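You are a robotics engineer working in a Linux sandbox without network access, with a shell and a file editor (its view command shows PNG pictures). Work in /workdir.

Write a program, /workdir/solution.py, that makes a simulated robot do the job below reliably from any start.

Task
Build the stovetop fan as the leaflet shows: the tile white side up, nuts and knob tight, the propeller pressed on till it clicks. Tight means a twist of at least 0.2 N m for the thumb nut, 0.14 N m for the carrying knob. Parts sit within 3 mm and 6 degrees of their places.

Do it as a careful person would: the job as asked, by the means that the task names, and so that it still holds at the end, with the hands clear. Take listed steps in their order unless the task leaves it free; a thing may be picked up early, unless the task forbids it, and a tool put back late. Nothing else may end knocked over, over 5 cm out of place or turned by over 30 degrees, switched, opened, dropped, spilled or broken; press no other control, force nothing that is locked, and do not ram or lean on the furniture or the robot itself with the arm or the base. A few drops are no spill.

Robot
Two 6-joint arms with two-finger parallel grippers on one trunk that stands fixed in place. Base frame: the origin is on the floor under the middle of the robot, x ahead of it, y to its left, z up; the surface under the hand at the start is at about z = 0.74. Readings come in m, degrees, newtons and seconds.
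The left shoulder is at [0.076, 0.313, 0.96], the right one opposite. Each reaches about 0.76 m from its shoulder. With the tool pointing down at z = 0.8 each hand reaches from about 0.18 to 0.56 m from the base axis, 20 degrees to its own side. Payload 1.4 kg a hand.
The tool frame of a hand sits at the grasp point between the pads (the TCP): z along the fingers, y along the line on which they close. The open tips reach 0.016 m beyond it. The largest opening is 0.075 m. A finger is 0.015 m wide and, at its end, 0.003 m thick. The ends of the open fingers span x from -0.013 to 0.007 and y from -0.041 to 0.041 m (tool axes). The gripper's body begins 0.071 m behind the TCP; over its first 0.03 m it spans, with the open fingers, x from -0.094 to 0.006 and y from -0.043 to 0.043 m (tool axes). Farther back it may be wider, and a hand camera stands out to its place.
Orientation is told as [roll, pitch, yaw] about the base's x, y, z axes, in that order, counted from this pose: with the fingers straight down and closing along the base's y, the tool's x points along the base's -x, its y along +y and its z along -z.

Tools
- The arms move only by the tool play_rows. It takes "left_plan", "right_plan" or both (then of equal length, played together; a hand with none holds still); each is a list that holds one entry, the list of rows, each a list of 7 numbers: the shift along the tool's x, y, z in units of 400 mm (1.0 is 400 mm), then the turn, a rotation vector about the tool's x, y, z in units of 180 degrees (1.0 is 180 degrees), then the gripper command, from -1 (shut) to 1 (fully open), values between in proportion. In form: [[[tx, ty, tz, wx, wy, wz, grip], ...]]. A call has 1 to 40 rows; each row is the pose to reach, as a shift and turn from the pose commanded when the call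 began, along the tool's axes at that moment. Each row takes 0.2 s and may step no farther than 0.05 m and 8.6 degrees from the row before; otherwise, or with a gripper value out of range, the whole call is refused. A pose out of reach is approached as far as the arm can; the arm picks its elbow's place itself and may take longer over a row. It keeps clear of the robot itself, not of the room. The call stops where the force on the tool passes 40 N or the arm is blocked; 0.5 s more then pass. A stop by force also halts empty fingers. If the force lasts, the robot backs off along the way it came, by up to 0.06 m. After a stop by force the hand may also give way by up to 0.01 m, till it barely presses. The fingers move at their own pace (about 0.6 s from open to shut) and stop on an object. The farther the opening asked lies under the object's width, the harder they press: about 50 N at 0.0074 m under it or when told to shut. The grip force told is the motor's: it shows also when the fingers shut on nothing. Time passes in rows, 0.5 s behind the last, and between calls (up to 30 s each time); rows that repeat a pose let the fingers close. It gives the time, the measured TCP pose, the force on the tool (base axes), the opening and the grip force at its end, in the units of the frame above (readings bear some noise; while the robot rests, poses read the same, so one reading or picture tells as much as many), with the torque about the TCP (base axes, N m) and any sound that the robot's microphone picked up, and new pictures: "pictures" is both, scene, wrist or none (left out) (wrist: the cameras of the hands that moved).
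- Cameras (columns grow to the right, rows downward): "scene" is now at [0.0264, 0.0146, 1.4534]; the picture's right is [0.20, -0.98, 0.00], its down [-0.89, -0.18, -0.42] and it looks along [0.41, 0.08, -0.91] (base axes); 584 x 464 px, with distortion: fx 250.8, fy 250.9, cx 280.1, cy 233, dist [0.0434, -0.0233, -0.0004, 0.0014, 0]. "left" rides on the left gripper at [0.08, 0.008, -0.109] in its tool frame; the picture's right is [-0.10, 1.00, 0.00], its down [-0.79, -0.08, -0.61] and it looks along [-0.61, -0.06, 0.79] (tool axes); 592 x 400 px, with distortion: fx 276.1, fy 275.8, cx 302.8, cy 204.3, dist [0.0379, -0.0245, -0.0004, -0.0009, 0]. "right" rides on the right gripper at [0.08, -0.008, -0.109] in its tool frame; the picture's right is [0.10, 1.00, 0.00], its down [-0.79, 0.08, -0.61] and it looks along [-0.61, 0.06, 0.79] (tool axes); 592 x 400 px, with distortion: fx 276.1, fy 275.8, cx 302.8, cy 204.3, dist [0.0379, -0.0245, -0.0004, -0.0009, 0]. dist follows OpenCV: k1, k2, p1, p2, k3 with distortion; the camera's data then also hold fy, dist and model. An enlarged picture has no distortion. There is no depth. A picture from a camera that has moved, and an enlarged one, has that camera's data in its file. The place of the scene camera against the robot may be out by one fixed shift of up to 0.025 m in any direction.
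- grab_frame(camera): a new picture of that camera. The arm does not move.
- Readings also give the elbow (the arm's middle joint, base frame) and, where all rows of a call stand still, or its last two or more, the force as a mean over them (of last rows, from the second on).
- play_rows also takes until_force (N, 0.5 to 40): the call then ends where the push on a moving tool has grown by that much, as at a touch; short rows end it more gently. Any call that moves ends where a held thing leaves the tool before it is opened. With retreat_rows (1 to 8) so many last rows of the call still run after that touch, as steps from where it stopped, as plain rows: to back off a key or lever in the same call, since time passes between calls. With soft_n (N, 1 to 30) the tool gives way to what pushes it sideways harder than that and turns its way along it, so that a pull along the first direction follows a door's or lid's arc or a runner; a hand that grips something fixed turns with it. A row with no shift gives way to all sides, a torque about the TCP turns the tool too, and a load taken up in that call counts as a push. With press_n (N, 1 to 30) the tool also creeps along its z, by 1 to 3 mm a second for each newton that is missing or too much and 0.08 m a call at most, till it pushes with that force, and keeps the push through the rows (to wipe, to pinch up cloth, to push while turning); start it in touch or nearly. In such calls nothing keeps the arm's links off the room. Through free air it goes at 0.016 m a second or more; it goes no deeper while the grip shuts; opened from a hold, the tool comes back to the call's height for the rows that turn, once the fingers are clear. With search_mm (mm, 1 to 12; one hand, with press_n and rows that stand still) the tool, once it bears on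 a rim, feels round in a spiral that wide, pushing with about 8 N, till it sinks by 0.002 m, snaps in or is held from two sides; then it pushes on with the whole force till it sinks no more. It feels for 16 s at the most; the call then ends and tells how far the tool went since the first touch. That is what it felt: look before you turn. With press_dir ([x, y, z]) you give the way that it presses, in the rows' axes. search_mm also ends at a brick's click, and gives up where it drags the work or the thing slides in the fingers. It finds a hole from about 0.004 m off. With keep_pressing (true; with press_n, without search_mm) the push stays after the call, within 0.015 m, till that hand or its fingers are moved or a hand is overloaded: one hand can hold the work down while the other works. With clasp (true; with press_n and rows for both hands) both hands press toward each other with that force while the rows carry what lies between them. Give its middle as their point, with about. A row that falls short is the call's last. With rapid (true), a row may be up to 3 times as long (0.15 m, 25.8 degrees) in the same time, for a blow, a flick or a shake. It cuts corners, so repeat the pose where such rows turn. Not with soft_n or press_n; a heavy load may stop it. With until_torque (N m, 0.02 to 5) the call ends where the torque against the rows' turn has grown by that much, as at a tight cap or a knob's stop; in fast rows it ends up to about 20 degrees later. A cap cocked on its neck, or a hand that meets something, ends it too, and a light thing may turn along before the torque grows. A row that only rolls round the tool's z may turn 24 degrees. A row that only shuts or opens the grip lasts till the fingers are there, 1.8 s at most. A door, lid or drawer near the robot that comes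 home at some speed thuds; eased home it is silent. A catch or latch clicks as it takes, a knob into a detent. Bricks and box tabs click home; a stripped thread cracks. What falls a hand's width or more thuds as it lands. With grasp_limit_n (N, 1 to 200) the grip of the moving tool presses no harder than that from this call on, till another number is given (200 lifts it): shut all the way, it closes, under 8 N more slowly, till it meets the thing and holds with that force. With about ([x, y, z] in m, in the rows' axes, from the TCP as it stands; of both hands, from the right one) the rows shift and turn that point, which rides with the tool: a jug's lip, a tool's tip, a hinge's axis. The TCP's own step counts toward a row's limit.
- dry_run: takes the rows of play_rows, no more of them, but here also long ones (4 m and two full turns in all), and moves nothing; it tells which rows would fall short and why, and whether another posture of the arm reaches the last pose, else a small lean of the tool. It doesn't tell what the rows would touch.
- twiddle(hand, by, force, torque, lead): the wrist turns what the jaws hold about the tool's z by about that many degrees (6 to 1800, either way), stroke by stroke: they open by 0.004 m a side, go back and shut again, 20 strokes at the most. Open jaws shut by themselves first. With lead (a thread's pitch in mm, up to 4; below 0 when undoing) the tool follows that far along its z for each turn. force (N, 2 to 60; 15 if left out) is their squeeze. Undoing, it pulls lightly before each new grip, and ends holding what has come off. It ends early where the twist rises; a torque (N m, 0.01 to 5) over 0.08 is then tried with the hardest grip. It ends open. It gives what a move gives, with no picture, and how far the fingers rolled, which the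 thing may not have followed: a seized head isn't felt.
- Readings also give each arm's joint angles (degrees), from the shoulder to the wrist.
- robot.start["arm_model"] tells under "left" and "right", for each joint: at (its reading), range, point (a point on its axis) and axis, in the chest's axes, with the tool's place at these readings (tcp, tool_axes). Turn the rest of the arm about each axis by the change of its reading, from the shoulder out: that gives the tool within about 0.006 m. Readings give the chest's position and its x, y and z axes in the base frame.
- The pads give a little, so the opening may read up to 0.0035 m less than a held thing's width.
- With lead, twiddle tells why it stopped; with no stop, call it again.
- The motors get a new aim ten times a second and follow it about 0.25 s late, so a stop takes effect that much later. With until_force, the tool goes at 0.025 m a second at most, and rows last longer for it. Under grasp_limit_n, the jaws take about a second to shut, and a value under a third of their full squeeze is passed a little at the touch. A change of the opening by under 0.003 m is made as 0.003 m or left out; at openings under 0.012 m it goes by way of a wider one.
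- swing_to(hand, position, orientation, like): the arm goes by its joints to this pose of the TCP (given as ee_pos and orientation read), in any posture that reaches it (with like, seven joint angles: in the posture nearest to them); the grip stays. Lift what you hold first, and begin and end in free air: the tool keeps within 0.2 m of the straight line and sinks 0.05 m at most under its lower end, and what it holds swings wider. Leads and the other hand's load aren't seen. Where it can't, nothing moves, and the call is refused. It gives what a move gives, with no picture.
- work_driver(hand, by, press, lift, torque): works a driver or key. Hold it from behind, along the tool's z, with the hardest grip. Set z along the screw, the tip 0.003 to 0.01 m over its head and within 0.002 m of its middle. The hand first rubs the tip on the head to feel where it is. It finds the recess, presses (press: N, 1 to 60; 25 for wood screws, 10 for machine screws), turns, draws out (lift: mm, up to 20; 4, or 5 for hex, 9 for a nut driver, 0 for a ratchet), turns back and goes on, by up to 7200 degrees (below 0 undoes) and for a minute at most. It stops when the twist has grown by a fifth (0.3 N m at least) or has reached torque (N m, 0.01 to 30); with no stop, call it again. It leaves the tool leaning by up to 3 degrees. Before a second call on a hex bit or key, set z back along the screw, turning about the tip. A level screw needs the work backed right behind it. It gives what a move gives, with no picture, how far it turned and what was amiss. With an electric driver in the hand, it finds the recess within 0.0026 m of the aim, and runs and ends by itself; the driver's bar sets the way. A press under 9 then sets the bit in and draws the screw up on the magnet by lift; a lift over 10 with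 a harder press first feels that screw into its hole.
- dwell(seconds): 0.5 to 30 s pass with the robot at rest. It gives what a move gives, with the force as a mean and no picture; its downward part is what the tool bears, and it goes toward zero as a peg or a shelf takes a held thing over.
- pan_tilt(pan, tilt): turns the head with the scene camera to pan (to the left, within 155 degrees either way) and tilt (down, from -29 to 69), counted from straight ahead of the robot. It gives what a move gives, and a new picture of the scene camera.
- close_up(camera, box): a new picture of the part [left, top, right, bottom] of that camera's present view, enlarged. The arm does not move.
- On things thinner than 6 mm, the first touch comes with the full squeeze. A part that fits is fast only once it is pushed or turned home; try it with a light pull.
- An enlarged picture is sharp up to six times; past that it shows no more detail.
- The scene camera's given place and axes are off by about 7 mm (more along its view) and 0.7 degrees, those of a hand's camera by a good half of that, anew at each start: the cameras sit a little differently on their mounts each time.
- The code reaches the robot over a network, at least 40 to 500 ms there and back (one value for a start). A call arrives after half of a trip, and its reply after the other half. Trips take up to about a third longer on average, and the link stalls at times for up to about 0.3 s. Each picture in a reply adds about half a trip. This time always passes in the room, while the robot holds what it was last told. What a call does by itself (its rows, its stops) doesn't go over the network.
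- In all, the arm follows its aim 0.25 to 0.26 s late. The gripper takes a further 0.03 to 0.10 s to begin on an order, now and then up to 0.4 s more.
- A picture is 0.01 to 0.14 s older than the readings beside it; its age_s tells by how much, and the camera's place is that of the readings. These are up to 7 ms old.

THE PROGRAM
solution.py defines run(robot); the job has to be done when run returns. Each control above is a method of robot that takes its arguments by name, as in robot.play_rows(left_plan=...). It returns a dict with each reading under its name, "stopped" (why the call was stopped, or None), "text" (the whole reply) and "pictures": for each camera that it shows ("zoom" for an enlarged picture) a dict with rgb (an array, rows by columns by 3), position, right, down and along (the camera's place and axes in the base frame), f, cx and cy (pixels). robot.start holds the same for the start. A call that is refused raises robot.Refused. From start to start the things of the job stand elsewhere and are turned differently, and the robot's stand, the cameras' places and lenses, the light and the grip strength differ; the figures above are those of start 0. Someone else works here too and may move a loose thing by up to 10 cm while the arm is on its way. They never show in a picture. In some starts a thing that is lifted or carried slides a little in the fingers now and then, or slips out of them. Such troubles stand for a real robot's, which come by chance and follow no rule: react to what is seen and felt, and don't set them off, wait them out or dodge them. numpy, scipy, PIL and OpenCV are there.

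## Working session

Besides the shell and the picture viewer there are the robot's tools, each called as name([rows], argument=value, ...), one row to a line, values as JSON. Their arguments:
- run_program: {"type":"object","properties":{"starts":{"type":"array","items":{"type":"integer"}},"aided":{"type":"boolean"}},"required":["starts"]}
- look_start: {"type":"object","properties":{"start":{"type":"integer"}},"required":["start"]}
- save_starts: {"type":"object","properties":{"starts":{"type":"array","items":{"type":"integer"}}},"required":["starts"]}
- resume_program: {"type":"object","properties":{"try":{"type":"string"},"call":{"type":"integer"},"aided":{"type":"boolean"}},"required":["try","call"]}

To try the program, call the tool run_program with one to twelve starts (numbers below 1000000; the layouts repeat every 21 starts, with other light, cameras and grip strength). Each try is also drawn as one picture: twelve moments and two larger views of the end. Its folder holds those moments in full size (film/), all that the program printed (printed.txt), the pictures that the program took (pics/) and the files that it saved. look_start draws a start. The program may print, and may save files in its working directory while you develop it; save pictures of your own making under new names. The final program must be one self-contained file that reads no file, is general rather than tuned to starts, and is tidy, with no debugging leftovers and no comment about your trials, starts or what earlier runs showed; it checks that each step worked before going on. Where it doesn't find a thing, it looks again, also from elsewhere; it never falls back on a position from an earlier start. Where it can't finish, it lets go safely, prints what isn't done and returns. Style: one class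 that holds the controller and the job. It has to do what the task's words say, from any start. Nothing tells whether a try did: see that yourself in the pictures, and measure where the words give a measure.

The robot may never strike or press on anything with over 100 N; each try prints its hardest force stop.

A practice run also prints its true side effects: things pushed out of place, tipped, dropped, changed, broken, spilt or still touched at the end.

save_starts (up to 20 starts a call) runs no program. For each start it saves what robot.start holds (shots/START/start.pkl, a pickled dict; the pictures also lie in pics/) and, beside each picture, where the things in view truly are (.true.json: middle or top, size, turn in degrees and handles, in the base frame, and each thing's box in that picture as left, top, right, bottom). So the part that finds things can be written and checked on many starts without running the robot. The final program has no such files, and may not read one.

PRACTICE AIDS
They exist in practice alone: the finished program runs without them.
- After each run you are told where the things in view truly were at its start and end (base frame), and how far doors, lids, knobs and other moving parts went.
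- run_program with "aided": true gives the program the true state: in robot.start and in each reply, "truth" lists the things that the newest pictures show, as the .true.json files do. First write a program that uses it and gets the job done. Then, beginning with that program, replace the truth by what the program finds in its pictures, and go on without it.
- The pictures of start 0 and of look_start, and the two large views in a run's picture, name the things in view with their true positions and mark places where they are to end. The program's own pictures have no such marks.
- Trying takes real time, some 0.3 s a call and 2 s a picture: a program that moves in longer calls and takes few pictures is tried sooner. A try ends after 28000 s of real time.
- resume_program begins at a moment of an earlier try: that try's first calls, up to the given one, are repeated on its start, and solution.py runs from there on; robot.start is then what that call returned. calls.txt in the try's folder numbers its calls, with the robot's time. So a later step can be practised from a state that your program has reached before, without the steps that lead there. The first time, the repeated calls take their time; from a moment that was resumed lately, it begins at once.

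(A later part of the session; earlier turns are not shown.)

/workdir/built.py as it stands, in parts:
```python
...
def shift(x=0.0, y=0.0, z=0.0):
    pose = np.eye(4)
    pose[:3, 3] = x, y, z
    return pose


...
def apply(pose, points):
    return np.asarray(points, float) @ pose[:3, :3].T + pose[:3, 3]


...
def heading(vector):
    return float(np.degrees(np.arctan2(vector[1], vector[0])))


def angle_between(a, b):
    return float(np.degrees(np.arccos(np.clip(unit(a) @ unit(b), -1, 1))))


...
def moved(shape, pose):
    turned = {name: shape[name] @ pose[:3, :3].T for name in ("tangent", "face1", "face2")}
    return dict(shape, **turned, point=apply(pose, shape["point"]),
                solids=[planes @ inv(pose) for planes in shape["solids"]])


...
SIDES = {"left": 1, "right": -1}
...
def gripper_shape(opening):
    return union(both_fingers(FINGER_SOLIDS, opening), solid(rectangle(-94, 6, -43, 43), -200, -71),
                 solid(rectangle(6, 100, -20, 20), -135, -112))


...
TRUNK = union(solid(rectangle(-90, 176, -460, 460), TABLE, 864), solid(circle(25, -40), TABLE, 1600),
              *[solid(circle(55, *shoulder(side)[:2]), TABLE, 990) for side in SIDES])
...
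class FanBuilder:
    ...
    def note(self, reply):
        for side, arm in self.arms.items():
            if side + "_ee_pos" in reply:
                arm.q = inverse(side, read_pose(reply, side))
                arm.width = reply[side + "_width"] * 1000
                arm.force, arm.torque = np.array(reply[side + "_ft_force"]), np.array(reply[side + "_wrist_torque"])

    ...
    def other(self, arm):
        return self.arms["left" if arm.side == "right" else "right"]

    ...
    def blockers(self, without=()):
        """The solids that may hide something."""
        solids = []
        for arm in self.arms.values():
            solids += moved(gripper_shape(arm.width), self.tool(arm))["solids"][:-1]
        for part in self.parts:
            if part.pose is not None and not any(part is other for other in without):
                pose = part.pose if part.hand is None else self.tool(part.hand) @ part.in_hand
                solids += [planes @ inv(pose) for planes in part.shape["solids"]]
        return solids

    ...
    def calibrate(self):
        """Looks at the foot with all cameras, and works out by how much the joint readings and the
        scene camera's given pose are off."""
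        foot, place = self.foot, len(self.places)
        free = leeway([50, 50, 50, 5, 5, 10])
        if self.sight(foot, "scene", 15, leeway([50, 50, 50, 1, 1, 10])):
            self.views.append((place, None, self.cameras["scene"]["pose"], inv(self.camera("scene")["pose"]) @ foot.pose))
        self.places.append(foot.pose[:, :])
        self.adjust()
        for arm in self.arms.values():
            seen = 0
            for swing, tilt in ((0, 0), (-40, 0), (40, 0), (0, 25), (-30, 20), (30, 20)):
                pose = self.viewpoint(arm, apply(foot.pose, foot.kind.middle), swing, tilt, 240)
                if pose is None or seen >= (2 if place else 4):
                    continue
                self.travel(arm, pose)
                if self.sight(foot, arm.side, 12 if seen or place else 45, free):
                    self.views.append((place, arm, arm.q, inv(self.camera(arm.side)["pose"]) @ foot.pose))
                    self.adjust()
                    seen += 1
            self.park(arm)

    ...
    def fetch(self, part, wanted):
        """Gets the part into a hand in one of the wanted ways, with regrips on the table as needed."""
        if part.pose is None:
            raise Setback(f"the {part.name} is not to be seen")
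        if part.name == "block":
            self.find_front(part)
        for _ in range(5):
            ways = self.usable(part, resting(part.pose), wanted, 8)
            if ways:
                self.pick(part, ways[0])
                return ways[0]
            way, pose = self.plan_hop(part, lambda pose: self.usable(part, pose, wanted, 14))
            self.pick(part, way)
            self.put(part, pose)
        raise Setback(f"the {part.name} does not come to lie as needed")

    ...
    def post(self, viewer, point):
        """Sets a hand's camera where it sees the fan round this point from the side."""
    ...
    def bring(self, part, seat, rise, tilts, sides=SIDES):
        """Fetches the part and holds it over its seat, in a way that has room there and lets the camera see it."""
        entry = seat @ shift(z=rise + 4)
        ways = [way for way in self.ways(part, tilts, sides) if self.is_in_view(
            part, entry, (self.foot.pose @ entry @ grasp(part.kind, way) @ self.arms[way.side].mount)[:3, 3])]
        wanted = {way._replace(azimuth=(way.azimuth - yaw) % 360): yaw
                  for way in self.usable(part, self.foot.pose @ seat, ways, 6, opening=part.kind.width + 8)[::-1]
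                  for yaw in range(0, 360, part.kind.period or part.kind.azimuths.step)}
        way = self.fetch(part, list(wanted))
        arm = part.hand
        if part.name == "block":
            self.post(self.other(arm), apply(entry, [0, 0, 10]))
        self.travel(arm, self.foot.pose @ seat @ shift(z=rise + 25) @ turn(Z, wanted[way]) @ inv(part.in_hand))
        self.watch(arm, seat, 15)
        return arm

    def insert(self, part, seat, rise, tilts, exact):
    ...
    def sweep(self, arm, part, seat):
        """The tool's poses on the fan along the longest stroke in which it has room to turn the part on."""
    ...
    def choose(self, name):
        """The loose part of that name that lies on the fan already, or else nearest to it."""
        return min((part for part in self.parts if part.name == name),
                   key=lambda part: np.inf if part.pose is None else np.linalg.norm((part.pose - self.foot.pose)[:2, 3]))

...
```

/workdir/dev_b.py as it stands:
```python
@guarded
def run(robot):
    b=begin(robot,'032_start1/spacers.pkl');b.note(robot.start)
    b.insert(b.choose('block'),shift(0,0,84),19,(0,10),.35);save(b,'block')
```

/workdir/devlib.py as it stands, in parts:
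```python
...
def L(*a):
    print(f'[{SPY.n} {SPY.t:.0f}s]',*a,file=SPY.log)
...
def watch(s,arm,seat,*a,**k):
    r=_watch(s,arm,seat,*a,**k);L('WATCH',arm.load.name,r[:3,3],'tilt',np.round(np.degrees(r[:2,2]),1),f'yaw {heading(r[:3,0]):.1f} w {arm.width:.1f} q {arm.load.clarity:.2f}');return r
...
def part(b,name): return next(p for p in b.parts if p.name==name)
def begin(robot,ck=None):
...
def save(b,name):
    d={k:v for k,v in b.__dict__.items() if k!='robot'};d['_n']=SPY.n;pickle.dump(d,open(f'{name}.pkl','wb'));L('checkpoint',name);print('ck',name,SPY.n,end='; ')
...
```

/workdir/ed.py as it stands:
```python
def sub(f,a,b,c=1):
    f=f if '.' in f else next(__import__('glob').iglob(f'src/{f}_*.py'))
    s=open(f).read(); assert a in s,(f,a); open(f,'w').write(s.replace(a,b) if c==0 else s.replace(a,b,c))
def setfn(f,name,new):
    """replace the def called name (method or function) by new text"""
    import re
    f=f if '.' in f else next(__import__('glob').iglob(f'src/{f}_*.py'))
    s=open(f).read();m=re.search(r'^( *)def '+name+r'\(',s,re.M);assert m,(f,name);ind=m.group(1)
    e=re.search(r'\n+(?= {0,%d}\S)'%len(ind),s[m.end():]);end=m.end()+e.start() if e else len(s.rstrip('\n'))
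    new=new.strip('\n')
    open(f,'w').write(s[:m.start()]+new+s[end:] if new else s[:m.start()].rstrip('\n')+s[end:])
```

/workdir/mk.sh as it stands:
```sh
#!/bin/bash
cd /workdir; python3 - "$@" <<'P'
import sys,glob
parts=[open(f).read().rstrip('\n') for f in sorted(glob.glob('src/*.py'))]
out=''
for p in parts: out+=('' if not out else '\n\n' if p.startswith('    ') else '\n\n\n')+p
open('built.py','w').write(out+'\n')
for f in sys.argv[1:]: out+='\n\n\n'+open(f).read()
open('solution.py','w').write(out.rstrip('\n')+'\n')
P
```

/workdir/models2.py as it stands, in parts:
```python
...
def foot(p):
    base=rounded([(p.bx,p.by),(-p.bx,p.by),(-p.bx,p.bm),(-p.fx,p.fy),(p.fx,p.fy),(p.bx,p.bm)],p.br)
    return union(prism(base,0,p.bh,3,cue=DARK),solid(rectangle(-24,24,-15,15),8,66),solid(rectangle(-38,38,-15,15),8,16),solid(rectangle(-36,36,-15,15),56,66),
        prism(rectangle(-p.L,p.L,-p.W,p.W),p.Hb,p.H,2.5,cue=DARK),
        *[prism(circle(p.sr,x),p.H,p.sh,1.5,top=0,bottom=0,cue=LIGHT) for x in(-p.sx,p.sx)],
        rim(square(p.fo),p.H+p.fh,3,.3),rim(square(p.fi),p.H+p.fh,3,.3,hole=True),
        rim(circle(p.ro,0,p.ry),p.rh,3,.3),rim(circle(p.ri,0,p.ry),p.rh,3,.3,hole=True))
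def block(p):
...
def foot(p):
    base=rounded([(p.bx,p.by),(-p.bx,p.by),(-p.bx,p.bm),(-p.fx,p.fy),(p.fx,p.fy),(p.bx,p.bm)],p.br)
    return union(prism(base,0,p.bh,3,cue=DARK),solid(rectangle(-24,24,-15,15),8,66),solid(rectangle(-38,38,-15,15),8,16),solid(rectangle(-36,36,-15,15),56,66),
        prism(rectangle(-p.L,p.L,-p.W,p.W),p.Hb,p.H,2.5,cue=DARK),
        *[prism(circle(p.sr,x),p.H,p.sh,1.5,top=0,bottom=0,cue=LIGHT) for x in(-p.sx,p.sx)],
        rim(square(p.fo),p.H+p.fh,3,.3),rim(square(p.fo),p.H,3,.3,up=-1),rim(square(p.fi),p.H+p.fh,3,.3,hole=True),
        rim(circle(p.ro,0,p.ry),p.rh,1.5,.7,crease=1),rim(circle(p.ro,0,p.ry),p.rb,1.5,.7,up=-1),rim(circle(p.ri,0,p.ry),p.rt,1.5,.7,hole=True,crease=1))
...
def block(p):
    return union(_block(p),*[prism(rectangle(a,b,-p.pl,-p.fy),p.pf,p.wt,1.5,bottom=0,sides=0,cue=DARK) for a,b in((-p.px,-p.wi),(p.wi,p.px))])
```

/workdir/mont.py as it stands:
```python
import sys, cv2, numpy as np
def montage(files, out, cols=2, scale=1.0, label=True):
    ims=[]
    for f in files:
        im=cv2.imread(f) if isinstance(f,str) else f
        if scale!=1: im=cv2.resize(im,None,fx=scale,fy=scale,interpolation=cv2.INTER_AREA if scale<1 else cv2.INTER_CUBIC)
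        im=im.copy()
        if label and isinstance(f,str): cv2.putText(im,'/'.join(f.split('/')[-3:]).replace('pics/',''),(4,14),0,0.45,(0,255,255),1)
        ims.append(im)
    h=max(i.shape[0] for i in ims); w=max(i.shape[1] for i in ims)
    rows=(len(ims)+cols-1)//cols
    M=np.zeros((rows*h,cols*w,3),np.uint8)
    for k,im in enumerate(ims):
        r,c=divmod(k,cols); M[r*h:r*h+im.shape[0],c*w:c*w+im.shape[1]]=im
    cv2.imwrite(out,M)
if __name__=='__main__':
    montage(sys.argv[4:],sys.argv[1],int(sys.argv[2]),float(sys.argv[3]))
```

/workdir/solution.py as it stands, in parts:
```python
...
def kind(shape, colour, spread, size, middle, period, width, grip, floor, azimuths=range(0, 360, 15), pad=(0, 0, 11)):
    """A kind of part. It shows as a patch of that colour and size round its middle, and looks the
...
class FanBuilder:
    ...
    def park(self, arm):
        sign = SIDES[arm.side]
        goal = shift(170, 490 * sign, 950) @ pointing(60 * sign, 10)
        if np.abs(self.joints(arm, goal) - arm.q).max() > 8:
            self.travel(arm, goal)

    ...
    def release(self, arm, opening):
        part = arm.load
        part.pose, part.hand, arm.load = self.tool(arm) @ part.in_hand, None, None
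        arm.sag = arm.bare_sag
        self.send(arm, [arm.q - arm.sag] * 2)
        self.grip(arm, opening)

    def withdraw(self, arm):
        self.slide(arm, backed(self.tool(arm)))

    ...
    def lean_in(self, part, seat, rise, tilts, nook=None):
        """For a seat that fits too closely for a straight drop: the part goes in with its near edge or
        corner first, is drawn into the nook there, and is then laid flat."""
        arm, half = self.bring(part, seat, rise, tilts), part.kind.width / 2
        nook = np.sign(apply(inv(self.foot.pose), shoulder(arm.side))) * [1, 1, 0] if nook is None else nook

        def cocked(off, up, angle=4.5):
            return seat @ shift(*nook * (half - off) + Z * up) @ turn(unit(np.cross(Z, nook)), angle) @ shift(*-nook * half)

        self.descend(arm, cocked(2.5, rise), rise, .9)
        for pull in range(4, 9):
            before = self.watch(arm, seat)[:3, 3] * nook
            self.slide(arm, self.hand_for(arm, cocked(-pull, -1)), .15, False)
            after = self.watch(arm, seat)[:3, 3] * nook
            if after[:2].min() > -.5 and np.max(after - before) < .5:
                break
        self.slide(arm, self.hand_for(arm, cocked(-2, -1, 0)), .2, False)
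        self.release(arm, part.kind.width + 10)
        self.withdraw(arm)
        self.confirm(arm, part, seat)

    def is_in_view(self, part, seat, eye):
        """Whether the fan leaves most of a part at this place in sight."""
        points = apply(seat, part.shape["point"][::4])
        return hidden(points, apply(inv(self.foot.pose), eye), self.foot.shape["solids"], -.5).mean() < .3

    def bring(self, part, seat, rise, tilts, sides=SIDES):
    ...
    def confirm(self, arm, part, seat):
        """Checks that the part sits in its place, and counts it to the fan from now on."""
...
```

```bash
cd /workdir && cat > t.py <<'E'
from ed import *
sub('n','''        if part.name == "block":
            self.post(self.other(arm), apply(entry, [0, 0, 10]))
''','')
sub('n','''        self.watch(arm, seat, 15)
        return arm''','''        if part.name == "block":
            self.post(self.other(arm), apply(entry, [0, 0, 10]))
        self.watch(arm, seat, 15)
        return arm''')
sub('n','swing, tilt, 240)','swing, tilt, 260)')
E
python3 t.py && ./mk.sh devlib.py dev_b.py
```

```text
(no output)
```

resume_program(try="032_start1", call=326)

```text
start 1: the program ran to its end; ended at 639 s after 93 calls; force stops 0; side effects: none; picture: runs/034_start1/film.png
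truly, at the start (base frame, m): fan foot middle [0.314, -0.025, 0.791], turned -60.0 degrees; round thermometer middle [0.57, -0.135, 0.747], turned -151.0 degrees; thermo tile middle [0.479, 0.093, 0.745], turned -38.0 degrees; finned block middle [0.587, 0.217, 0.79], turned -105.0 degrees; fan motor middle [0.453, -0.207, 0.755], turned -101.0 degrees; insulating spacer middle [0.545, 0.029, 0.745], turned 3.0 degrees; insulating spacer middle [0.477, 0.157, 0.745], turned 69.0 degrees; thumb nut middle [0.508, -0.279, 0.747], turned -176.0 degrees; thumb nut middle [0.381, -0.318, 0.747], turned 40.0 degrees; carrying knob middle [0.672, -0.027, 0.754], turned -23.0 degrees; propeller middle [0.539, -0.455, 0.755], turned 47.0 degrees
truly, at the end (base frame, m): fan foot middle [0.31, 0.058, 0.791], turned -14.0 degrees; round thermometer middle [0.301, 0.02, 0.755], turned -111.0 degrees; thermo tile middle [0.314, 0.077, 0.819], turned -13.0 degrees; finned block middle [0.314, 0.073, 0.874], turned -14.0 degrees; fan motor middle [0.453, -0.207, 0.755], turned -101.0 degrees; insulating spacer middle [0.257, 0.09, 0.819], turned -28.0 degrees; insulating spacer middle [0.373, 0.061, 0.819], turned 43.0 degrees; thumb nut middle [0.508, -0.279, 0.747], turned -176.0 degrees; thumb nut middle [0.381, -0.318, 0.747], turned 40.0 degrees; carrying knob middle [0.672, -0.027, 0.754], turned -23.0 degrees; propeller middle [0.539, -0.455, 0.755], turned 47.0 degrees
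EXC Setback('the block does not sit in its place')
```

```bash
cd /workdir && cut -c1-200 runs/034_start1/log.txt | sed -n '36,200p' | grep -v "^    \|^  File"
```

```text
[361 565s]     mv l  d [ 0.   0.   0.5 -0.3 -0.8  0. ] err [-0.11  0.07 -0.6   0.3  -0.08 -0.02] mm [1.5 0.4 2. ] F [ 1.2 -0.2 -0.6] sag [ 0.2 -0.1  0.9 -0.6  0.   0.2]
[362 565s]   fit block q=0.84 at [541.26 203.63 738.06] yaw -104.1 tilt 0.7 d [-0.48  0.61  0.51  0.14  0.02  0.15]
[363 567s]     mv l  d [ 0.   0.   0.3 -0.3  0.   0. ] err [-0.05  0.03 -0.28  0.15  0.07 -0.09] mm [0.8 0.4 1. ] F [-3.   0.5 -1.3] sag [ 0.2 -0.1  0.9 -0.6  0.   0.2]
[364 567s]   fit block q=0.84 at [540.87 203.92 737.87] yaw -104.2 tilt 0.6 d [-0.19 -0.45 -0.19 -0.09 -0.04 -0.01]
[366 570s]   fit block q=0.83 at [541.04 203.65 737.96] yaw -104.1 tilt 0.5 d [-0.25  0.28  0.22  0.23  0.57  0.02]
[367 573s]     mv l block d [-0.  -1.1 -9.4 10.5  0.  -0. ] err [-0.04  0.7  -0.67  0.6  -0.01 -0.06] mm [-0.7  0.5 -2.9] F [ 1.2 -0.8 -1.7] sag [ 0.2 -0.1  0.9 -0.6  0.   0.2]
[368 573s]   fit block q=0.80 at [539.42 204.55 785.03] yaw -104.1 tilt 0.7 d [-0.04  0.05 -0.    0.02 -0.01 -0.01]
[370 584s]     mv l block d [ 24.9 -35.8  40.4  -6.7   1.4 114.5] err [-0.19  0.8  -0.01 -0.21  0.22 -0.21] mm [ 1.8  0.9 -4.6] F [-0.4  1.  -2.8] sag [ 0.2  0.7  0.9 -0.8  0.   0.2]
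[371 591s]     mv r  d [112.9  -3.9  12.4 -28.9  -1.8  -3.2] err [-0.19 -0.01 -0.17 -0.28 -0.13  0.08] mm [1.6 1.3 1.5] F [0.1 0.4 0.5] sag [ 0.   0.1  0.1 -0.1 -0.1 -0. ]
[373 591s]   fit fan q=0.66 at [307.75  67.57 739.28] yaw -14.9 tilt 0.3 d [ 3.89 -1.11  1.55 -0.25  0.66 -0.33]
[373 591s]   fit fan q=0.67 at [307.75  67.57 739.28] yaw -14.9 tilt 0.3 d [ 3.88 -1.12  1.58  0.05  0.29 -0.32]
[374 591s]   fit block q=0.83 at [304.77  70.68 861.39] yaw -14.6 tilt 0.7 d [ 0.06 -0.12 -0.06 -0.1   0.03 -0.06]
[376 591s]   fit fan q=0.69 at [307.81  67.56 739.24] yaw -15.0 tilt 0.3 d [ 0.06  0.01 -0.05  0.   -0.04 -0.11]
[376 591s]   fit block q=0.62 at [307.34  68.43 863.13] yaw -15.8 tilt 1.4 d [ 3.07 -1.52  1.81  0.69  0.42 -1.11]
[376 591s]   fit block q=0.83 at [308.16  69.37 862.75] yaw -14.4 tilt 1.6 d [ 3.62 -0.41  1.41  0.65  0.87  0.31]
[376 591s] WATCH block [-0.67  1.94 39.51] tilt [ 0.7 -1.2] yaw 0.6 w 51.7 q 0.83
[377 596s]     mv l block d [-0.3 -0.8  3.9 -4.2 -0.9 -0.8] err [-0.13  0.44 -0.81  0.52  0.35 -0.22] mm [2.3 0.6 0.9] F [ 2.1 -0.9 -2.4] sag [ 0.1  0.9  0.5 -0.6  0.4  0. ]
[378 596s]   fit block q=0.83 at [307.46  69.53 850.03] yaw -15.2 tilt 0.7 d [ 0.04  0.02  0.03  0.02 -0.05  0.  ]
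[380 596s]   fit fan q=0.69 at [307.87  67.56 739.21] yaw -15.0 tilt 0.2 d [ 0.05  0.02 -0.03  0.01 -0.02 -0.01]
[380 596s]   fit block q=0.82 at [309.53  68.12 851.19] yaw -15.2 tilt 0.6 d [-1.09 -0.58 -0.12  0.07  0.26 -0.18]
[380 596s] WATCH block [1.02 1.07 8.99] tilt [ 0.1 -0.4] yaw -0.2 w 51.7 q 0.83
[381 600s]     mv l block d [ 0.   1.1 -0.6  0.  -0.3  0.2] err [ 0.02 -0.28  0.56  0.06 -0.04  0.07] mm [-2.3  1.6 -0.6] F [ 0.1  1.4 -2.9] sag [ 0.1  0.8  0.7 -0.6  0.3  0. ]
[382 600s]   fit block q=0.83 at [305.06  69.25 845.59] yaw -14.9 tilt 0.3 d [-0.11  0.04 -0.    0.01  0.06  0.05]
[384 600s]   fit fan q=0.68 at [307.88  67.62 739.3 ] yaw -14.9 tilt 0.3 d [0.   0.05 0.09 0.07 0.03 0.06]
[384 600s]   fit block q=0.82 at [307.74  67.84 846.87] yaw -15.0 tilt 1.3 d [ 0.62  0.18  0.02 -0.06 -0.15 -0.16]
[384 600s] WATCH block [-0.68  0.41  4.57] tilt [ 0.9 -0.4] yaw -0.1 w 51.7 q 0.83
[385 603s]     mv l block d [ 0.   0.   0.  -0.4  0.   0. ] err [ 0.15 -0.02 -0.06 -0.15  0.02  0.04] mm [ 0.1 -1.3  0.3] F [ 1.2 -1.8 -2.2] sag [ 0.1  0.8  0.7 -0.6  0.3  0. ]
[386 603s]   fit block q=0.83 at [307.12  65.86 845.3 ] yaw -15.1 tilt 0.7 d [ 0.07 -0.07  0.02 -0.06 -0.07 -0.06]
[388 603s]   fit fan q=0.69 at [307.86  67.5  739.37] yaw -14.9 tilt 0.3 d [ 0.01 -0.12  0.07 -0.07  0.   -0.01]
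[388 603s]   fit block q=0.80 at [310.56  65.44 846.53] yaw -14.9 tilt 0.7 d [ 0.46  1.14 -0.05  0.08  0.11  0.25]
[388 603s] WATCH block [ 2.65 -1.2   4.18] tilt [ 0.4 -0.2] yaw -0.0 w 51.7 q 0.83
[389 607s]     mv l block d [0.  0.  0.3 0.  0.  0. ] err [-0.03  0.07  0.1   0.09 -0.03 -0.08] mm [-0.6  0.7 -0.8] F [ 0.7  0.5 -2.7] sag [ 0.1  0.8  0.7 -0.6  0.3  0. ]
[390 607s]   fit block q=0.83 at [304.92  67.57 843.38] yaw -15.1 tilt 0.4 d [ 0.11  0.01 -0.09  0.02 -0.03 -0.01]
[392 607s]   fit fan q=0.69 at [307.9   67.59 739.23] yaw -14.9 tilt 0.3 d [ 0.02  0.1  -0.14  0.03 -0.01 -0.01]
[392 607s]   fit block q=0.80 at [308.31  67.13 844.74] yaw -15.0 tilt 1.1 d [-0.   -0.1   0.21 -0.   -0.03 -0.07]
[392 607s] WATCH block [ 0.05 -0.2   2.51] tilt [ 0.7 -0.3] yaw -0.1 w 51.7 q 0.83
[393 610s]     mv l block d [ 0.   0.  -0.2  0.   0.   0. ] err [ 0.04  0.03  0.06  0.07  0.08 -0.02] mm [-0.5  0.4 -0.4] F [ 0.4  1.5 -3.1] sag [ 0.1  0.8  0.7 -0.6  0.3  0. ]
[394 610s]   fit block q=0.83 at [304.96  67.28 843.52] yaw -15.1 tilt 0.4 d [-0.03 -0.02  0.01 -0.    0.01  0.  ]
[396 610s]   fit fan q=0.69 at [307.9   67.56 739.27] yaw -14.9 tilt 0.2 d [ 0.01 -0.03  0.04 -0.02 -0.02  0.  ]
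[396 610s]   fit block q=0.81 at [308.47  67.03 844.9 ] yaw -14.9 tilt 1.0 d [ 0.08  0.22 -0.03 -0.01  0.02  0.12]
[396 610s] WATCH block [ 0.25 -0.25  2.63] tilt [ 0.7 -0.3] yaw 0.0 w 51.7 q 0.83
[397 613s]     mv l block d [ 0.   0.  -0.2  0.   0.   0. ] err [-0.15 -0.01  0.11 -0.07  0.02 -0.08] mm [ 0.5  0.9 -0.4] F [ 0.   0.  -2.6] sag [ 0.1  0.8  0.7 -0.6  0.3  0. ]
[398 613s]   fit block q=0.84 at [305.72  67.4  843.62] yaw -15.0 tilt 0.4 d [-0.01 -0.01 -0.02 -0.01  0.   -0.02]
[400 613s]   fit fan q=0.68 at [307.9   67.5  739.34] yaw -14.9 tilt 0.2 d [ 0.02 -0.06  0.06 -0.01 -0.   -0.01]
[400 613s]   fit block q=0.82 at [308.71  66.91 845.03] yaw -15.0 tilt 1.0 d [-0.45 -0.32 -0.02  0.05  0.04 -0.12]
[400 613s] WATCH block [ 0.5  -0.26  2.7 ] tilt [ 0.7 -0.3] yaw -0.0 w 51.7 q 0.84
[401 617s]     mv l block d [0.  2.1 0.  0.  0.  0. ] err [-0.01 -0.33  0.06 -0.26 -0.02 -0.11] mm [ 0.8 -0.6  1.5] F [ 0.2  0.3 -2.3] sag [ 0.1  0.8  0.7 -0.6  0.3  0. ]
[402 617s]   fit block q=0.81 at [303.5   68.98 833.61] yaw -15.0 tilt 1.3 d [-0.1   0.06  0.06  0.02  0.03  0.07]
[404 617s]   fit fan q=0.65 at [307.83  67.43 739.5 ] yaw -14.9 tilt 0.3 d [-0.05 -0.08  0.16 -0.    0.02  0.07]
[404 617s]   fit block q=0.81 at [307.91  68.08 834.67] yaw -15.0 tilt 2.4 d [ 1.72 -0.09 -0.51 -0.08 -0.25 -0.09]
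[404 617s] WATCH block [-0.51  0.73 -7.83] tilt [ 1.9 -0.9] yaw -0.1 w 51.7 q 0.81
[405 617s]   fit block q=0.82 at [303.58  68.94 833.58] yaw -15.1 tilt 1.4 d [-0.01 -0.02 -0.04 -0.    0.02 -0.  ]
[407 617s]   fit fan q=0.66 at [307.85  67.45 739.49] yaw -14.9 tilt 0.3 d [ 0.01  0.02 -0.01 -0.01  0.   -0.01]
[407 617s]   fit block q=0.81 at [307.94  68.04 834.73] yaw -15.0 tilt 2.3 d [-0.08 -0.05  0.1  -0.02 -0.02  0.01]
[407 617s] WATCH block [-0.49  0.67 11.24] tilt [ 1.9 -0.9] yaw -0.1 w 51.7 q 0.82
[408 623s]     mv l block d [ 0.1 -1.9  5.5 -5.7  0.   0.2] err [-0.01 -0.27 -0.17  0.28  0.25  0.28] mm [0.4 0.4 2.3] F [ 0.3  0.3 -0.8] sag [ 0.1  0.8  0.7 -0.6  0.3  0. ]
[409 623s]   fit block q=0.84 at [304.61  68.4  822.38] yaw -14.6 tilt 0.9 d [ 0.05 -0.    0.01  0.   -0.05 -0.03]
[411 623s]   fit fan q=0.63 at [307.39  66.94 740.11] yaw -14.8 tilt 0.4 d [-0.32 -0.6   0.62 -0.08  0.12  0.11]
[411 623s]   fit block q=0.84 at [308.05  67.88 823.61] yaw -14.6 tilt 0.3 d [-0.68  0.48 -0.51  0.19  0.09 -0.1 ]
[411 623s] WATCH block [-0.15  1.02 -0.49] tilt [-0.1 -0.3] yaw 0.2 w 51.7 q 0.84
[414 630s]     mv l  d [ 0.  -1.4 -7.3  8.7  0.   0. ] err [-0.02 -0.06 -0.17  0.36  0.04 -0.12] mm [-0.4  0.8  1.2] F [-0.2 -0.5 -1.2] sag [ 0.2 -0.1  0.8 -0.5  0.   0.2]
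[416 630s]   fit fan q=0.61 at [306.54  67.5  739.69] yaw -14.8 tilt 2.7 d [ 1.02  1.82  0.81  2.47 -1.46  0.04]
[417 638s]     mv l  d [  2.8 -40.6  56.8 -44.5  -0.9 -26.7] err [-0.03  0.82 -0.56  0.79 -0.11 -0.3 ] mm [-0.7  0.7 -1.4] F [ 0.8 -1.2 -0.6] sag [ 0.2  0.1  0.7 -0.3  0.   0.1]
[419 638s]   fit fan q=0.67 at [306.76  66.7  739.96] yaw -14.5 tilt 0.4 d [ 0.43 -0.71  0.28 -1.59  1.72  0.29]
[419 638s]   fit fan q=0.67 at [306.74  66.74 739.99] yaw -14.4 tilt 0.4 d [ 0.39 -0.68  0.3   0.1  -0.38  0.35]
[419 638s]   fit block q=0.50 at [-2.4   1.82 84.49] yaw -2.2 tilt 3.2 d [-2.4   1.82  0.49  1.37  2.88 -2.22]
[419 638s] MEASURE block [-2.4   1.82  0.49  1.37  2.88 -2.22]
[419 638s] Traceback (most recent call last):
<run_path>.Setback: the block does not sit in its place
```

```bash
cd /workdir && cat > t.py <<'E'
from ed import *
sub('n','''        self.release(arm, part.kind.width + 10)
        self.withdraw(arm)
        self.confirm(arm, part, seat)

    def measure''','''        self.release(arm, part.kind.width + 10)
        self.withdraw(arm)
        if part.name == "block":
            self.park(arm)
            arm = self.other(arm)
            self.foot.pose = arm.fan
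        self.confirm(arm, part, seat)

    def measure''')
E
python3 t.py && ./mk.sh devlib.py dev_b.py; cat runs/028_start1/solution.py | sed -n '/^def run/,$p' | tail -70; ./lg 028 200 | tail -70
```

```text
def run(robot):
    b=begin(robot,'026_start1/over.pkl');b.note(robot.start)
    n=[p for p in b.parts if p.name=='nut'][0];a=n.hand;o=b.other(a)
    seat=shift(-60,0,89.5)
    entry=seat@shift(z=13)
    zz=[96]
    def look(tag):
        zz[0]=stereo(b,[a,o],n,shift(-60,0,zz[0]),tag)[2,3];snap(b,o,(-60,0,100));L('hand',(inv(b.foot.pose)@b.tool(a))[:3,3],b.foot.pose[:3,3])
    b.watch(a,entry,15)
    b.enter(a,seat,13,6,.35);look('down')
    def hand(az,dz=0): return b.joints(a,b.foot.pose@shift(-60,0,zz[0]+dz)@grasp(n.kind,Way('',az,0)))
    for k in range(32):
        aims=b.lead(a,[hand(az,-2 if k<4 else 0) for az in np.linspace(225,135,14)[1:]],1)
        t=SPY.t;r=b.send(a,[a.aim]+aims,[24.2]*(len(aims)+1),until_torque=.25);L('turn',len(aims),round(SPY.t-t,1),r,'e',a.q-hand(135),a.force,SPY.last['right_wrist_torque'],a.width,SPY.last['right_grasp_force'])
        aims=b.lead(a,[hand(az) for az in np.linspace(135,225,14)[1:]],1)
        t=SPY.t;r=b.send(a,[a.aim]+aims,[36]*(len(aims)+1));L('back',round(SPY.t-t,1),r,'e',a.q-hand(225),(forward(a.side,a.q)-forward(a.side,hand(225)))[:3,3])
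        if k%4==3: look(k)
[117 0s] WATCH nut [ 0.44 -7.86 17.94] tilt [-1.5  0.2] yaw -135.4 w 25.7 q 0.76
[120 217s] WATCH nut [-0.34  0.48  7.98] tilt [-0.3 -0.3] yaw -135.3 w 25.7 q 0.75
[123 219s] WATCH nut [-0.93  0.59  4.42] tilt [-0.5 -0.1] yaw -133.5 w 25.7 q 0.78
[126 222s] WATCH nut [ 0.3   0.94 -4.71] tilt [-0.8  0.3] yaw -133.8 w 25.7 q 0.75
[130 222s] STEREO down [-60.21  -0.12  96.57] tilt [0.  0.7] yaw -2.3 q 0.72
[131 222s] hand [-59.53   2.13 118.5 ] [296.39   2.85 743.39]
[132 234s] turn 29 11.5 None e [-0.07 -0.7   0.48 -0.03  0.22 -1.22] [3.6 4.8 2.3] [0.01, 0.05, 0.1] 26.200000000000003 14.6
[133 240s] back 6.5 None e [ 0.18  0.11 -0.25  0.04  0.31  0.49] [-0.27  0.89  0.45]
[134 248s] turn 26 7.3 None e [-0.1   0.09 -0.16 -0.19  0.22 -1.15] [ 0.4  1.1 -0.9] [0.06, 0.0, 0.05] 26.200000000000003 11.4
[135 254s] back 6.4 None e [-0.09 -0.01  0.19 -0.32  0.22  0.63] [ 0.93 -0.61 -0.65]
[136 261s] turn 26 7.2 None e [-0.03  0.13  0.04 -0.04  0.11 -1.17] [2.7 4.4 1.5] [0.1, 0.02, 0.09] 26.4 12.2
[137 268s] back 6.4 None e [-0.06  0.33 -0.37  0.09  0.15  0.85] [ 0.73 -0.01 -0.75]
[138 274s] turn 26 6.4 None e [-0.   -0.04  0.37 -0.25 -0.07 -1.04] [3.8 5.9 1. ] [-0.01, 0.1, 0.05] 26.4 11.6
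[139 281s] back 6.4 None e [-0.02  0.14 -0.01 -0.09  0.15  0.8 ] [ 0.13 -0.51 -0.95]
[143 281s] STEREO 3 [-59.88   0.25  95.95] tilt [-1.2 -0.6] yaw 2.3 q 0.71
[144 281s] hand [-59.93  -0.46 114.15] [296.39   2.85 743.39]
[145 291s] turn 26 10.5 None e [ 0.07  0.    0.31  0.08 -0.06 -0.97] [1.2 2.4 0.8] [0.07, 0.09, 0.06] 26.4 11.5
[146 297s] back 6.3 None e [ 0.08  0.27 -0.23  0.06  0.02  0.9 ] [-0.77  0.27 -1.03]
[147 304s] turn 26 6.5 None e [ 0.    0.24 -0.09  0.22 -0.15 -0.83] [1.9 3.5 0.1] [0.1, 0.08, 0.08] 26.4 11.1
[148 310s] back 6.4 None e [-0.05  0.15 -0.    0.04 -0.02  0.77] [-0.37 -0.93 -1.13]
[149 317s] turn 26 6.9 None e [ 0.08  0.16  0.05  0.34 -0.19 -0.65] [2.9 5.2 0.7] [0.02, 0.09, 0.12] 26.4 11.5
[150 324s] back 6.4 None e [-0.08  0.51 -0.81  0.44 -0.11  0.85] [ 0.33  0.67 -0.43]
[151 330s] turn 26 6.8 None e [ 0.03  0.17  0.07  0.22 -0.18 -1.01] [ 1.9  2.7 -0.3] [0.01, 0.07, 0.07] 26.4 11.2
[152 337s] back 6.5 None e [ 0.01  0.22 -0.38  0.35 -0.02  0.83] [-0.57 -0.23 -0.03]
[156 337s] STEREO 7 [-59.86   0.34  94.84] tilt [-1.1 -0.6] yaw 1.9 q 0.71
[157 337s] hand [-60.65  -0.6  114.63] [296.39   2.85 743.39]
[158 347s] turn 26 10.5 None e [ 0.09 -0.27  0.34 -0.02 -0.17 -1.05] [1.8 5.  1.6] [0.1, -0.01, 0.05] 26.4 11.6
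[159 354s] back 6.2 None e [ 0.07  0.51 -0.67  0.35 -0.02  0.89] [-0.56  0.85 -0.91]
[160 360s] turn 26 6.4 None e [ 0.07  0.52 -0.59  0.62 -0.21 -0.96] [ 2.3  4.4 -0.4] [-0.01, 0.03, 0.06] 26.4 11.7
[161 366s] back 6.2 None e [-0.15  0.32 -0.53  0.4  -0.03  0.67] [ 0.74 -0.45 -0.11]
[162 373s] turn 26 6.5 None e [ 0.1   0.16 -0.18  0.57 -0.19 -0.63] [ 1.5  2.3 -0.5] [0.07, 0.03, 0.04] 26.4 11.7
[163 379s] back 6.4 None e [-0.01  0.33 -0.61  0.38  0.03  0.91] [0.04 0.35 0.19]
[164 386s] turn 26 7.3 None e [ 0.06  0.36 -0.66  0.83 -0.31 -0.97] [3.6 6.1 0.7] [-0.03, 0.06, 0.03] 26.4 12.0
[165 393s] back 6.4 None e [ 0.08  0.42 -0.77  0.57  0.08  1.  ] [-0.56  0.45  0.19]
[169 393s] STEREO 11 [-59.84   0.25  93.91] tilt [-1.1 -0.4] yaw 2.8 q 0.71
[170 393s] hand [-61.56  -0.41 113.94] [296.39   2.85 743.39]
[171 404s] turn 26 10.9 None e [ 0.09 -0.08 -0.01  0.2  -0.28 -0.85] [3.3 4.9 1.4] [-0.06, 0.04, 0.07] 26.4 11.1
[172 410s] back 6.4 None e [-0.03  0.36 -0.59  0.24 -0.16  0.8 ] [-0.06  0.94 -0.27]
[173 417s] turn 26 6.8 None e [-0.01  0.24 -0.24  0.34 -0.25 -1.04] [ 0.4  2.7 -0.6] [-0.03, 0.07, 0.07] 26.4 11.1
[174 423s] back 6.4 None e [-0.08  0.51 -0.86  0.5  -0.12  0.65] [ 0.44  0.84 -0.17]
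[175 430s] turn 26 6.8 None e [ 0.1   0.19 -0.16  0.14 -0.11 -1.14] [ 1.1  2.  -0.4] [0.07, 0.07, 0.11] 26.4 11.7
[176 436s] back 6.4 None e [ 0.01  0.02 -0.28  0.35  0.02  0.84] [-0.56 -0.46  1.03]
[177 444s] turn 26 7.6 None e [ 0.09  0.41 -0.86  0.88 -0.29 -1.15] [0.2 1.8 0. ] [0.06, 0.05, 0.06] 26.4 15.8
[178 451s] back 6.5 None e [-0.07  0.58 -0.92  0.48 -0.14  0.36] [ 0.64  1.24 -0.47]
[182 451s] STEREO 15 [-59.75   0.24  92.87] tilt [-1.3 -0.4] yaw 1.0 q 0.66
[183 451s] hand [-61.7    0.25 112.89] [296.39   2.85 743.39]
[184 461s] turn 26 10.5 None e [ 0.14  0.36 -0.65  0.66 -0.16 -1.1 ] [0.9 2.3 0.4] [0.11, 0.02, 0.07] 26.4 12.4
[185 468s] back 6.4 None e [ 0.06  0.62 -0.86  0.38 -0.11  0.89] [-0.46  1.52 -1.03]
[186 474s] turn 26 6.9 None e [ 0.13  0.67 -0.93  0.5  -0.22 -1.01] [2.5 5.8 0.4] [0.07, 0.02, 0.04] 26.4 11.9
[187 481s] back 6.2 None e [ 0.07  0.35 -0.56  0.4  -0.02  0.89] [-0.76  0.42 -0.23]
[188 488s] turn 26 7.2 None e [-0.02  0.24 -0.37  0.24 -0.29 -0.96] [ 2.7  3.7 -0.6] [0.12, 0.01, 0.12] 26.200000000000003 16.1
[189 494s] back 6.2 None e [-0.07  0.75 -1.25  0.78 -0.06  0.85] [ 0.64  1.02 -0.23]
[190 500s] turn 26 6.2 None e [ 0.06  0.3  -0.5   0.34 -0.19 -0.88] [2.6 6.4 0.8] [0.02, 0.04, 0.06] 26.4 11.6
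[191 506s] back 6.2 None e [-0.08  0.13 -0.56  0.31  0.02  0.95] [0.64 0.42 1.47]
[195 506s] STEREO 19 [-59.87   0.26  91.9 ] tilt [-1.2 -0.4] yaw -0.0 q 0.71
[196 506s] hand [-61.02  -0.1  112.11] [296.39   2.85 743.39]
[197 518s] turn 26 11.3 None e [ 0.1   0.24 -0.59  0.79 -0.27 -0.83] [2.8 4.  0.4] [0.01, 0.1, 0.07] 26.4 16.7
[198 524s] back 6.4 None e [ 0.07  0.56 -1.09  0.46 -0.12  0.81] [-0.06  2.5   0.44]
[199 531s] turn 26 7.2 None e [ 0.08  0.68 -1.18  0.94 -0.27 -0.86] [1.9 4.1 0.8] [-0.03, 0.05, 0.09] 26.4 11.4
[200 538s] back 6.5 None e [-0.07  0.53 -0.67  0.24  0.02  0.75] [ 0.74  0.7  -1.06]
[201 544s] turn 26 6.4 None e [ 0.13  0.45 -0.51  0.4  -0.23 -0.7 ] [ 1.7  4.7 -0.7] [0.07, 0.04, 0.08] 26.4 11.5
[202 551s] back 6.4 None e [-0.    0.62 -1.29  0.82 -0.11  0.93] [0.14 1.6  0.84]
[203 559s] turn 26 8.3 None e [-0.12  0.75 -1.45  0.88  0.27 -1.66] [ 3.7  4.5 -0.3] [-0.02, 0.02, 0.2] 26.4 12.3
[204 565s] back 6.4 None e [-0.1   0.36 -0.89  0.44  0.33  0.82] [1.94 0.7  1.34]
[206 565s] Traceback (most recent call last):
<run_path>.Setback: the fan does not show
```

resume_program(try="032_start1", call=326)

```text
start 1: the program ran to its end; ended at 662 s after 114 calls; force stops 0; side effects: none; picture: runs/035_start1/film.png
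truly, at the start (base frame, m): fan foot middle [0.314, -0.025, 0.791], turned -60.0 degrees; round thermometer middle [0.57, -0.135, 0.747], turned -151.0 degrees; thermo tile middle [0.479, 0.093, 0.745], turned -38.0 degrees; finned block middle [0.587, 0.217, 0.79], turned -105.0 degrees; fan motor middle [0.453, -0.207, 0.755], turned -101.0 degrees; insulating spacer middle [0.545, 0.029, 0.745], turned 3.0 degrees; insulating spacer middle [0.477, 0.157, 0.745], turned 69.0 degrees; thumb nut middle [0.508, -0.279, 0.747], turned -176.0 degrees; thumb nut middle [0.381, -0.318, 0.747], turned 40.0 degrees; carrying knob middle [0.672, -0.027, 0.754], turned -23.0 degrees; propeller middle [0.539, -0.455, 0.755], turned 47.0 degrees
truly, at the end (base frame, m): fan foot middle [0.31, 0.058, 0.791], turned -14.0 degrees; round thermometer middle [0.301, 0.02, 0.755], turned -111.0 degrees; thermo tile middle [0.314, 0.077, 0.819], turned -13.0 degrees; finned block middle [0.313, 0.074, 0.874], turned -14.0 degrees; fan motor middle [0.453, -0.207, 0.755], turned -101.0 degrees; insulating spacer middle [0.257, 0.09, 0.819], turned -28.0 degrees; insulating spacer middle [0.373, 0.062, 0.819], turned 43.0 degrees; thumb nut middle [0.508, -0.279, 0.747], turned -176.0 degrees; thumb nut middle [0.381, -0.318, 0.747], turned 40.0 degrees; carrying knob middle [0.672, -0.027, 0.754], turned -23.0 degrees; propeller middle [0.539, -0.455, 0.755], turned 47.0 degrees
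ck block 440;
```

```bash
cd /workdir && ./lg 035 200; tail -12 runs/035_start1/log.txt | cut -c1-200; cd runs/035_start1/fits; python3 /workdir/mont.py /workdir/tmp/m.png 3 0.8 $(ls | tail -9)
```

```text
[328 512s] PICK block ('left', 90, 20) [581.81 207.61]
[349 545s] PICK block ('left', 0, 0) [540.67 203.27]
[372 586s] WATCH block [-0.31  2.03 32.89] tilt [-0.1 -0.7] yaw 0.4 w 51.7 q 0.80
[376 592s] WATCH block [-2.13  1.45 10.51] tilt [ 0.2 -0.5] yaw -0.2 w 51.7 q 0.82
[380 595s] WATCH block [0.33 0.37 1.71] tilt [ 0.7 -0.7] yaw 0.1 w 51.7 q 0.82
[384 598s] WATCH block [ 0.33 -1.07  3.28] tilt [ 0.6 -0.3] yaw 0.2 w 51.7 q 0.82
[388 602s] WATCH block [ 0.63 -0.05  3.16] tilt [ 0.5 -0.5] yaw 0.2 w 51.7 q 0.83
[392 605s] WATCH block [ 0.46 -0.28  3.02] tilt [ 0.6 -0.5] yaw 0.3 w 51.7 q 0.83
[396 609s] WATCH block [0.27 0.2  3.03] tilt [ 0.6 -0.5] yaw -0.0 w 51.7 q 0.81
[400 612s] WATCH block [0.3  0.14 3.1 ] tilt [ 0.6 -0.5] yaw 0.2 w 51.7 q 0.82
[404 616s] WATCH block [0.28 0.14 3.19] tilt [ 0.6 -0.5] yaw 0.2 w 51.7 q 0.82
[408 619s] WATCH block [ 0.22 -0.11  3.33] tilt [ 0.5 -0.5] yaw 0.1 w 51.7 q 0.83
[412 622s] WATCH block [0.31 0.24 3.24] tilt [ 0.5 -0.5] yaw 0.2 w 51.7 q 0.83
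[416 626s] WATCH block [-0.21 -0.63  3.27] tilt [ 0.7 -0.2] yaw -0.1 w 51.7 q 0.81
[420 629s] WATCH block [ 0.8  -0.64  3.17] tilt [ 0.5 -0.2] yaw -0.1 w 51.7 q 0.83
[424 633s] WATCH block [-0.48  0.65 -7.1 ] tilt [ 1.7 -0.9] yaw -0.2 w 51.7 q 0.81
[427 633s] WATCH block [-0.49  0.62 11.97] tilt [ 1.7 -0.8] yaw -0.2 w 51.7 q 0.81
[431 640s] WATCH block [-0.59  0.64 -0.19] tilt [-0.3 -0. ] yaw -0.2 w 51.7 q 0.84
[440 661s] MEASURE block [-0.79  0.32  0.43  0.2   0.02 -0.11]
[440 661s] checkpoint block
[431 640s]   fit fan q=0.62 at [307.72  66.79 740.06] yaw -14.8 tilt 0.4 d [-0.19 -0.62  0.72 -0.11  0.11  0.06]
[431 640s]   fit block q=0.81 at [307.88  67.49 823.88] yaw -15.1 tilt 0.1 d [-0.71  0.15 -0.54  0.05  0.04 -0.16]
[431 640s] WATCH block [-0.59  0.64 -0.19] tilt [-0.3 -0. ] yaw -0.2 w 51.7 q 0.84
[434 646s]     mv l  d [ 0.  -1.3 -7.4  8.7  0.   0. ] err [-0.04 -0.03  0.12  0.13  0.01 -0.03] mm [-0.7  0.9 -0.2] F [-2.1  0.5 -2. ] sag [ 0.2 -0.2  0.8 -0.4  0.   0.2]
[435 656s]     mv l  d [-100.1  -31.2   33.8  -11.2   -0.1  -25.3] err [-0.9   0.65 -0.23  0.46 -0.33 -1.19] mm [-3.6  0.9 -1.4] F [-0.3  0.4 -1.9] sag [-0.7 -0.   0.7 -0.3 -0.1 -0.1]
[437 656s]   fit fan q=0.60 at [308.17  67.65 739.12] yaw -14.9 tilt 0.3 d [ 0.22  0.95 -0.94  0.25 -0.11 -0.05]
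[438 661s]     mv r  d [ 25.3  29.7 -29.5  20.   30.4  72.8] err [-0.05  0.41 -0.13 -0.08 -0.19 -0.36] mm [-0.1  0.5 -2. ] F [ 0.8 -1.2 -1. ] sag [ 0.1  0.1  0.1  0.  -0.2 -0.1]
[440 661s]   fit fan q=0.54 at [308.75  68.4  743.45] yaw -14.8 tilt 0.7 d [0.35 0.88 4.33 0.13 0.35 0.11]
[440 661s]   fit fan q=0.54 at [308.68  68.39 743.5 ] yaw -14.8 tilt 0.7 d [0.3  0.84 4.38 0.32 0.64 0.12]
[440 661s]   fit block q=0.72 at [-0.79  0.32 84.43] yaw -0.1 tilt 0.2 d [-0.79  0.32  0.43  0.2   0.02 -0.11]
[440 661s] MEASURE block [-0.79  0.32  0.43  0.2   0.02 -0.11]
[440 661s] checkpoint block
```

View /workdir/tmp/m.png

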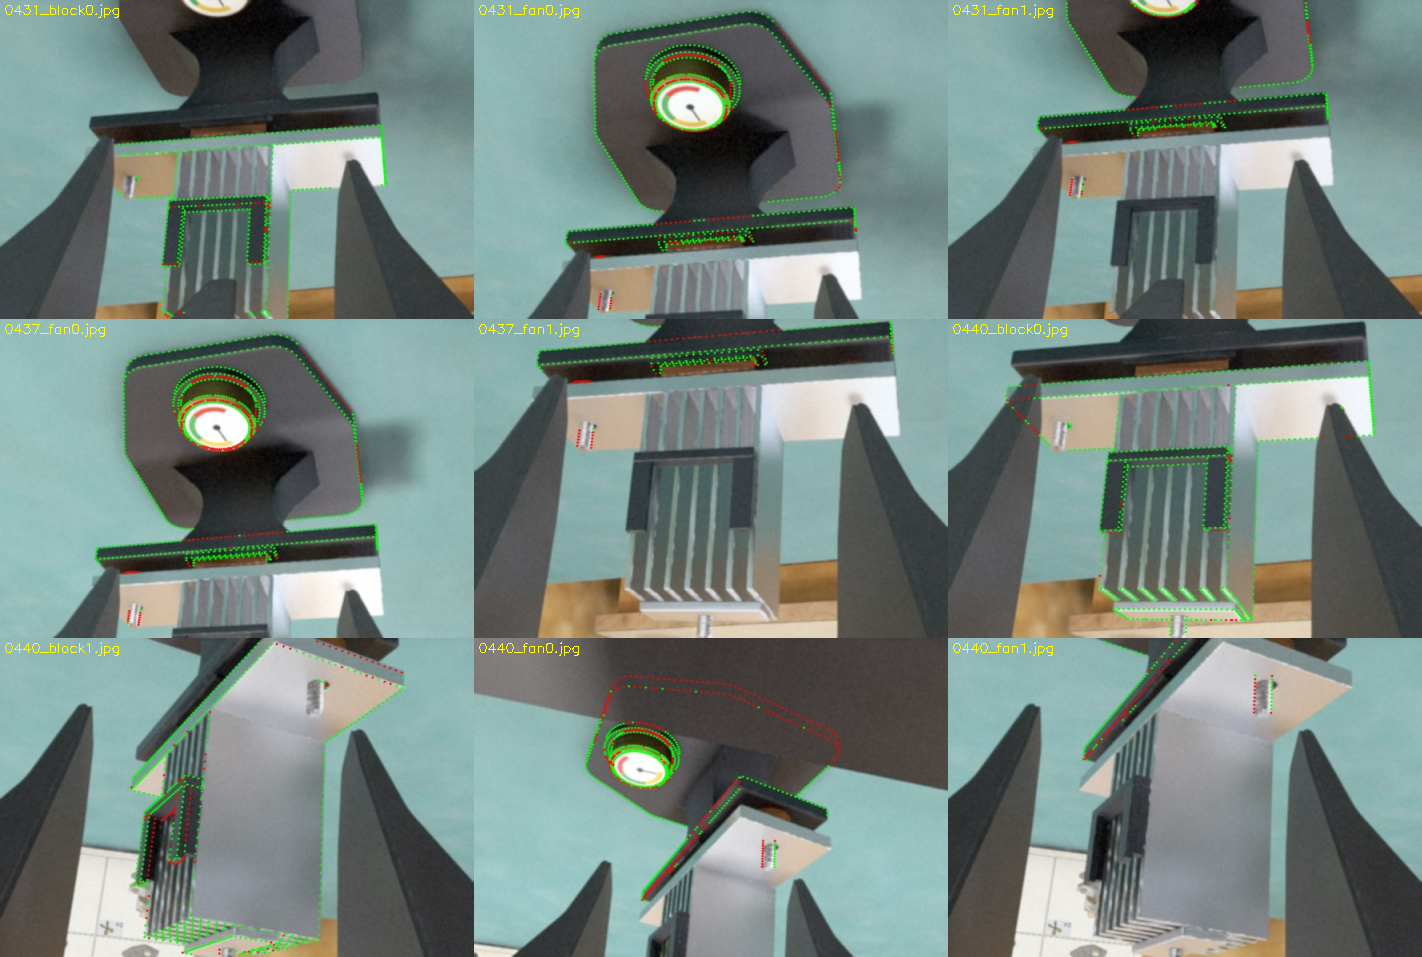

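```bash
cd /workdir && cat > t.py <<'E'
from ed import *
sub('l','''        solids = []
        for arm in self.arms.values():
            solids += moved(gripper_shape(arm.width)''','''        solids = TRUNK["solids"][:1]
        for arm in self.arms.values():
            solids += moved(gripper_shape(arm.width)''')
sub('n','''            self.foot.pose = arm.fan
        self.confirm(arm, part, seat)
''','''            self.foot.pose = arm.fan
        return arm
''')
sub('n','''        self.withdraw(arm)
        self.confirm(arm, part, seat)

    def is_in_view''','''        self.withdraw(arm)
        return arm

    def is_in_view''')
E
python3 t.py && cat > dev_b.py <<'E'
@guarded
def run(robot):
    b=begin(robot,'035_start1/block.pkl');b.note(robot.start)
    f=b.front;r=b.rear
    seat=shift(60*SIDES[f.side],0,90.6)
    n=b.choose('nut')
    for a in (f,r):
        try: sw=b.sweep(a,n,seat@shift(z=2));L('sweep',a.side,len(sw),heading(sw[0][:3,1]),heading(sw[-1][:3,1]),angle_between(sw[0][:3,2],-Z))
        except Setback as e: L(e)
    a=b.insert(n,seat@shift(z=6),6.4,(0,10),.35)
    b.measure(a,n,seat@shift(z=6))
    save(b,'nut1')
E
./mk.sh devlib.py dev_b.py
```

```text
(no output)
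```

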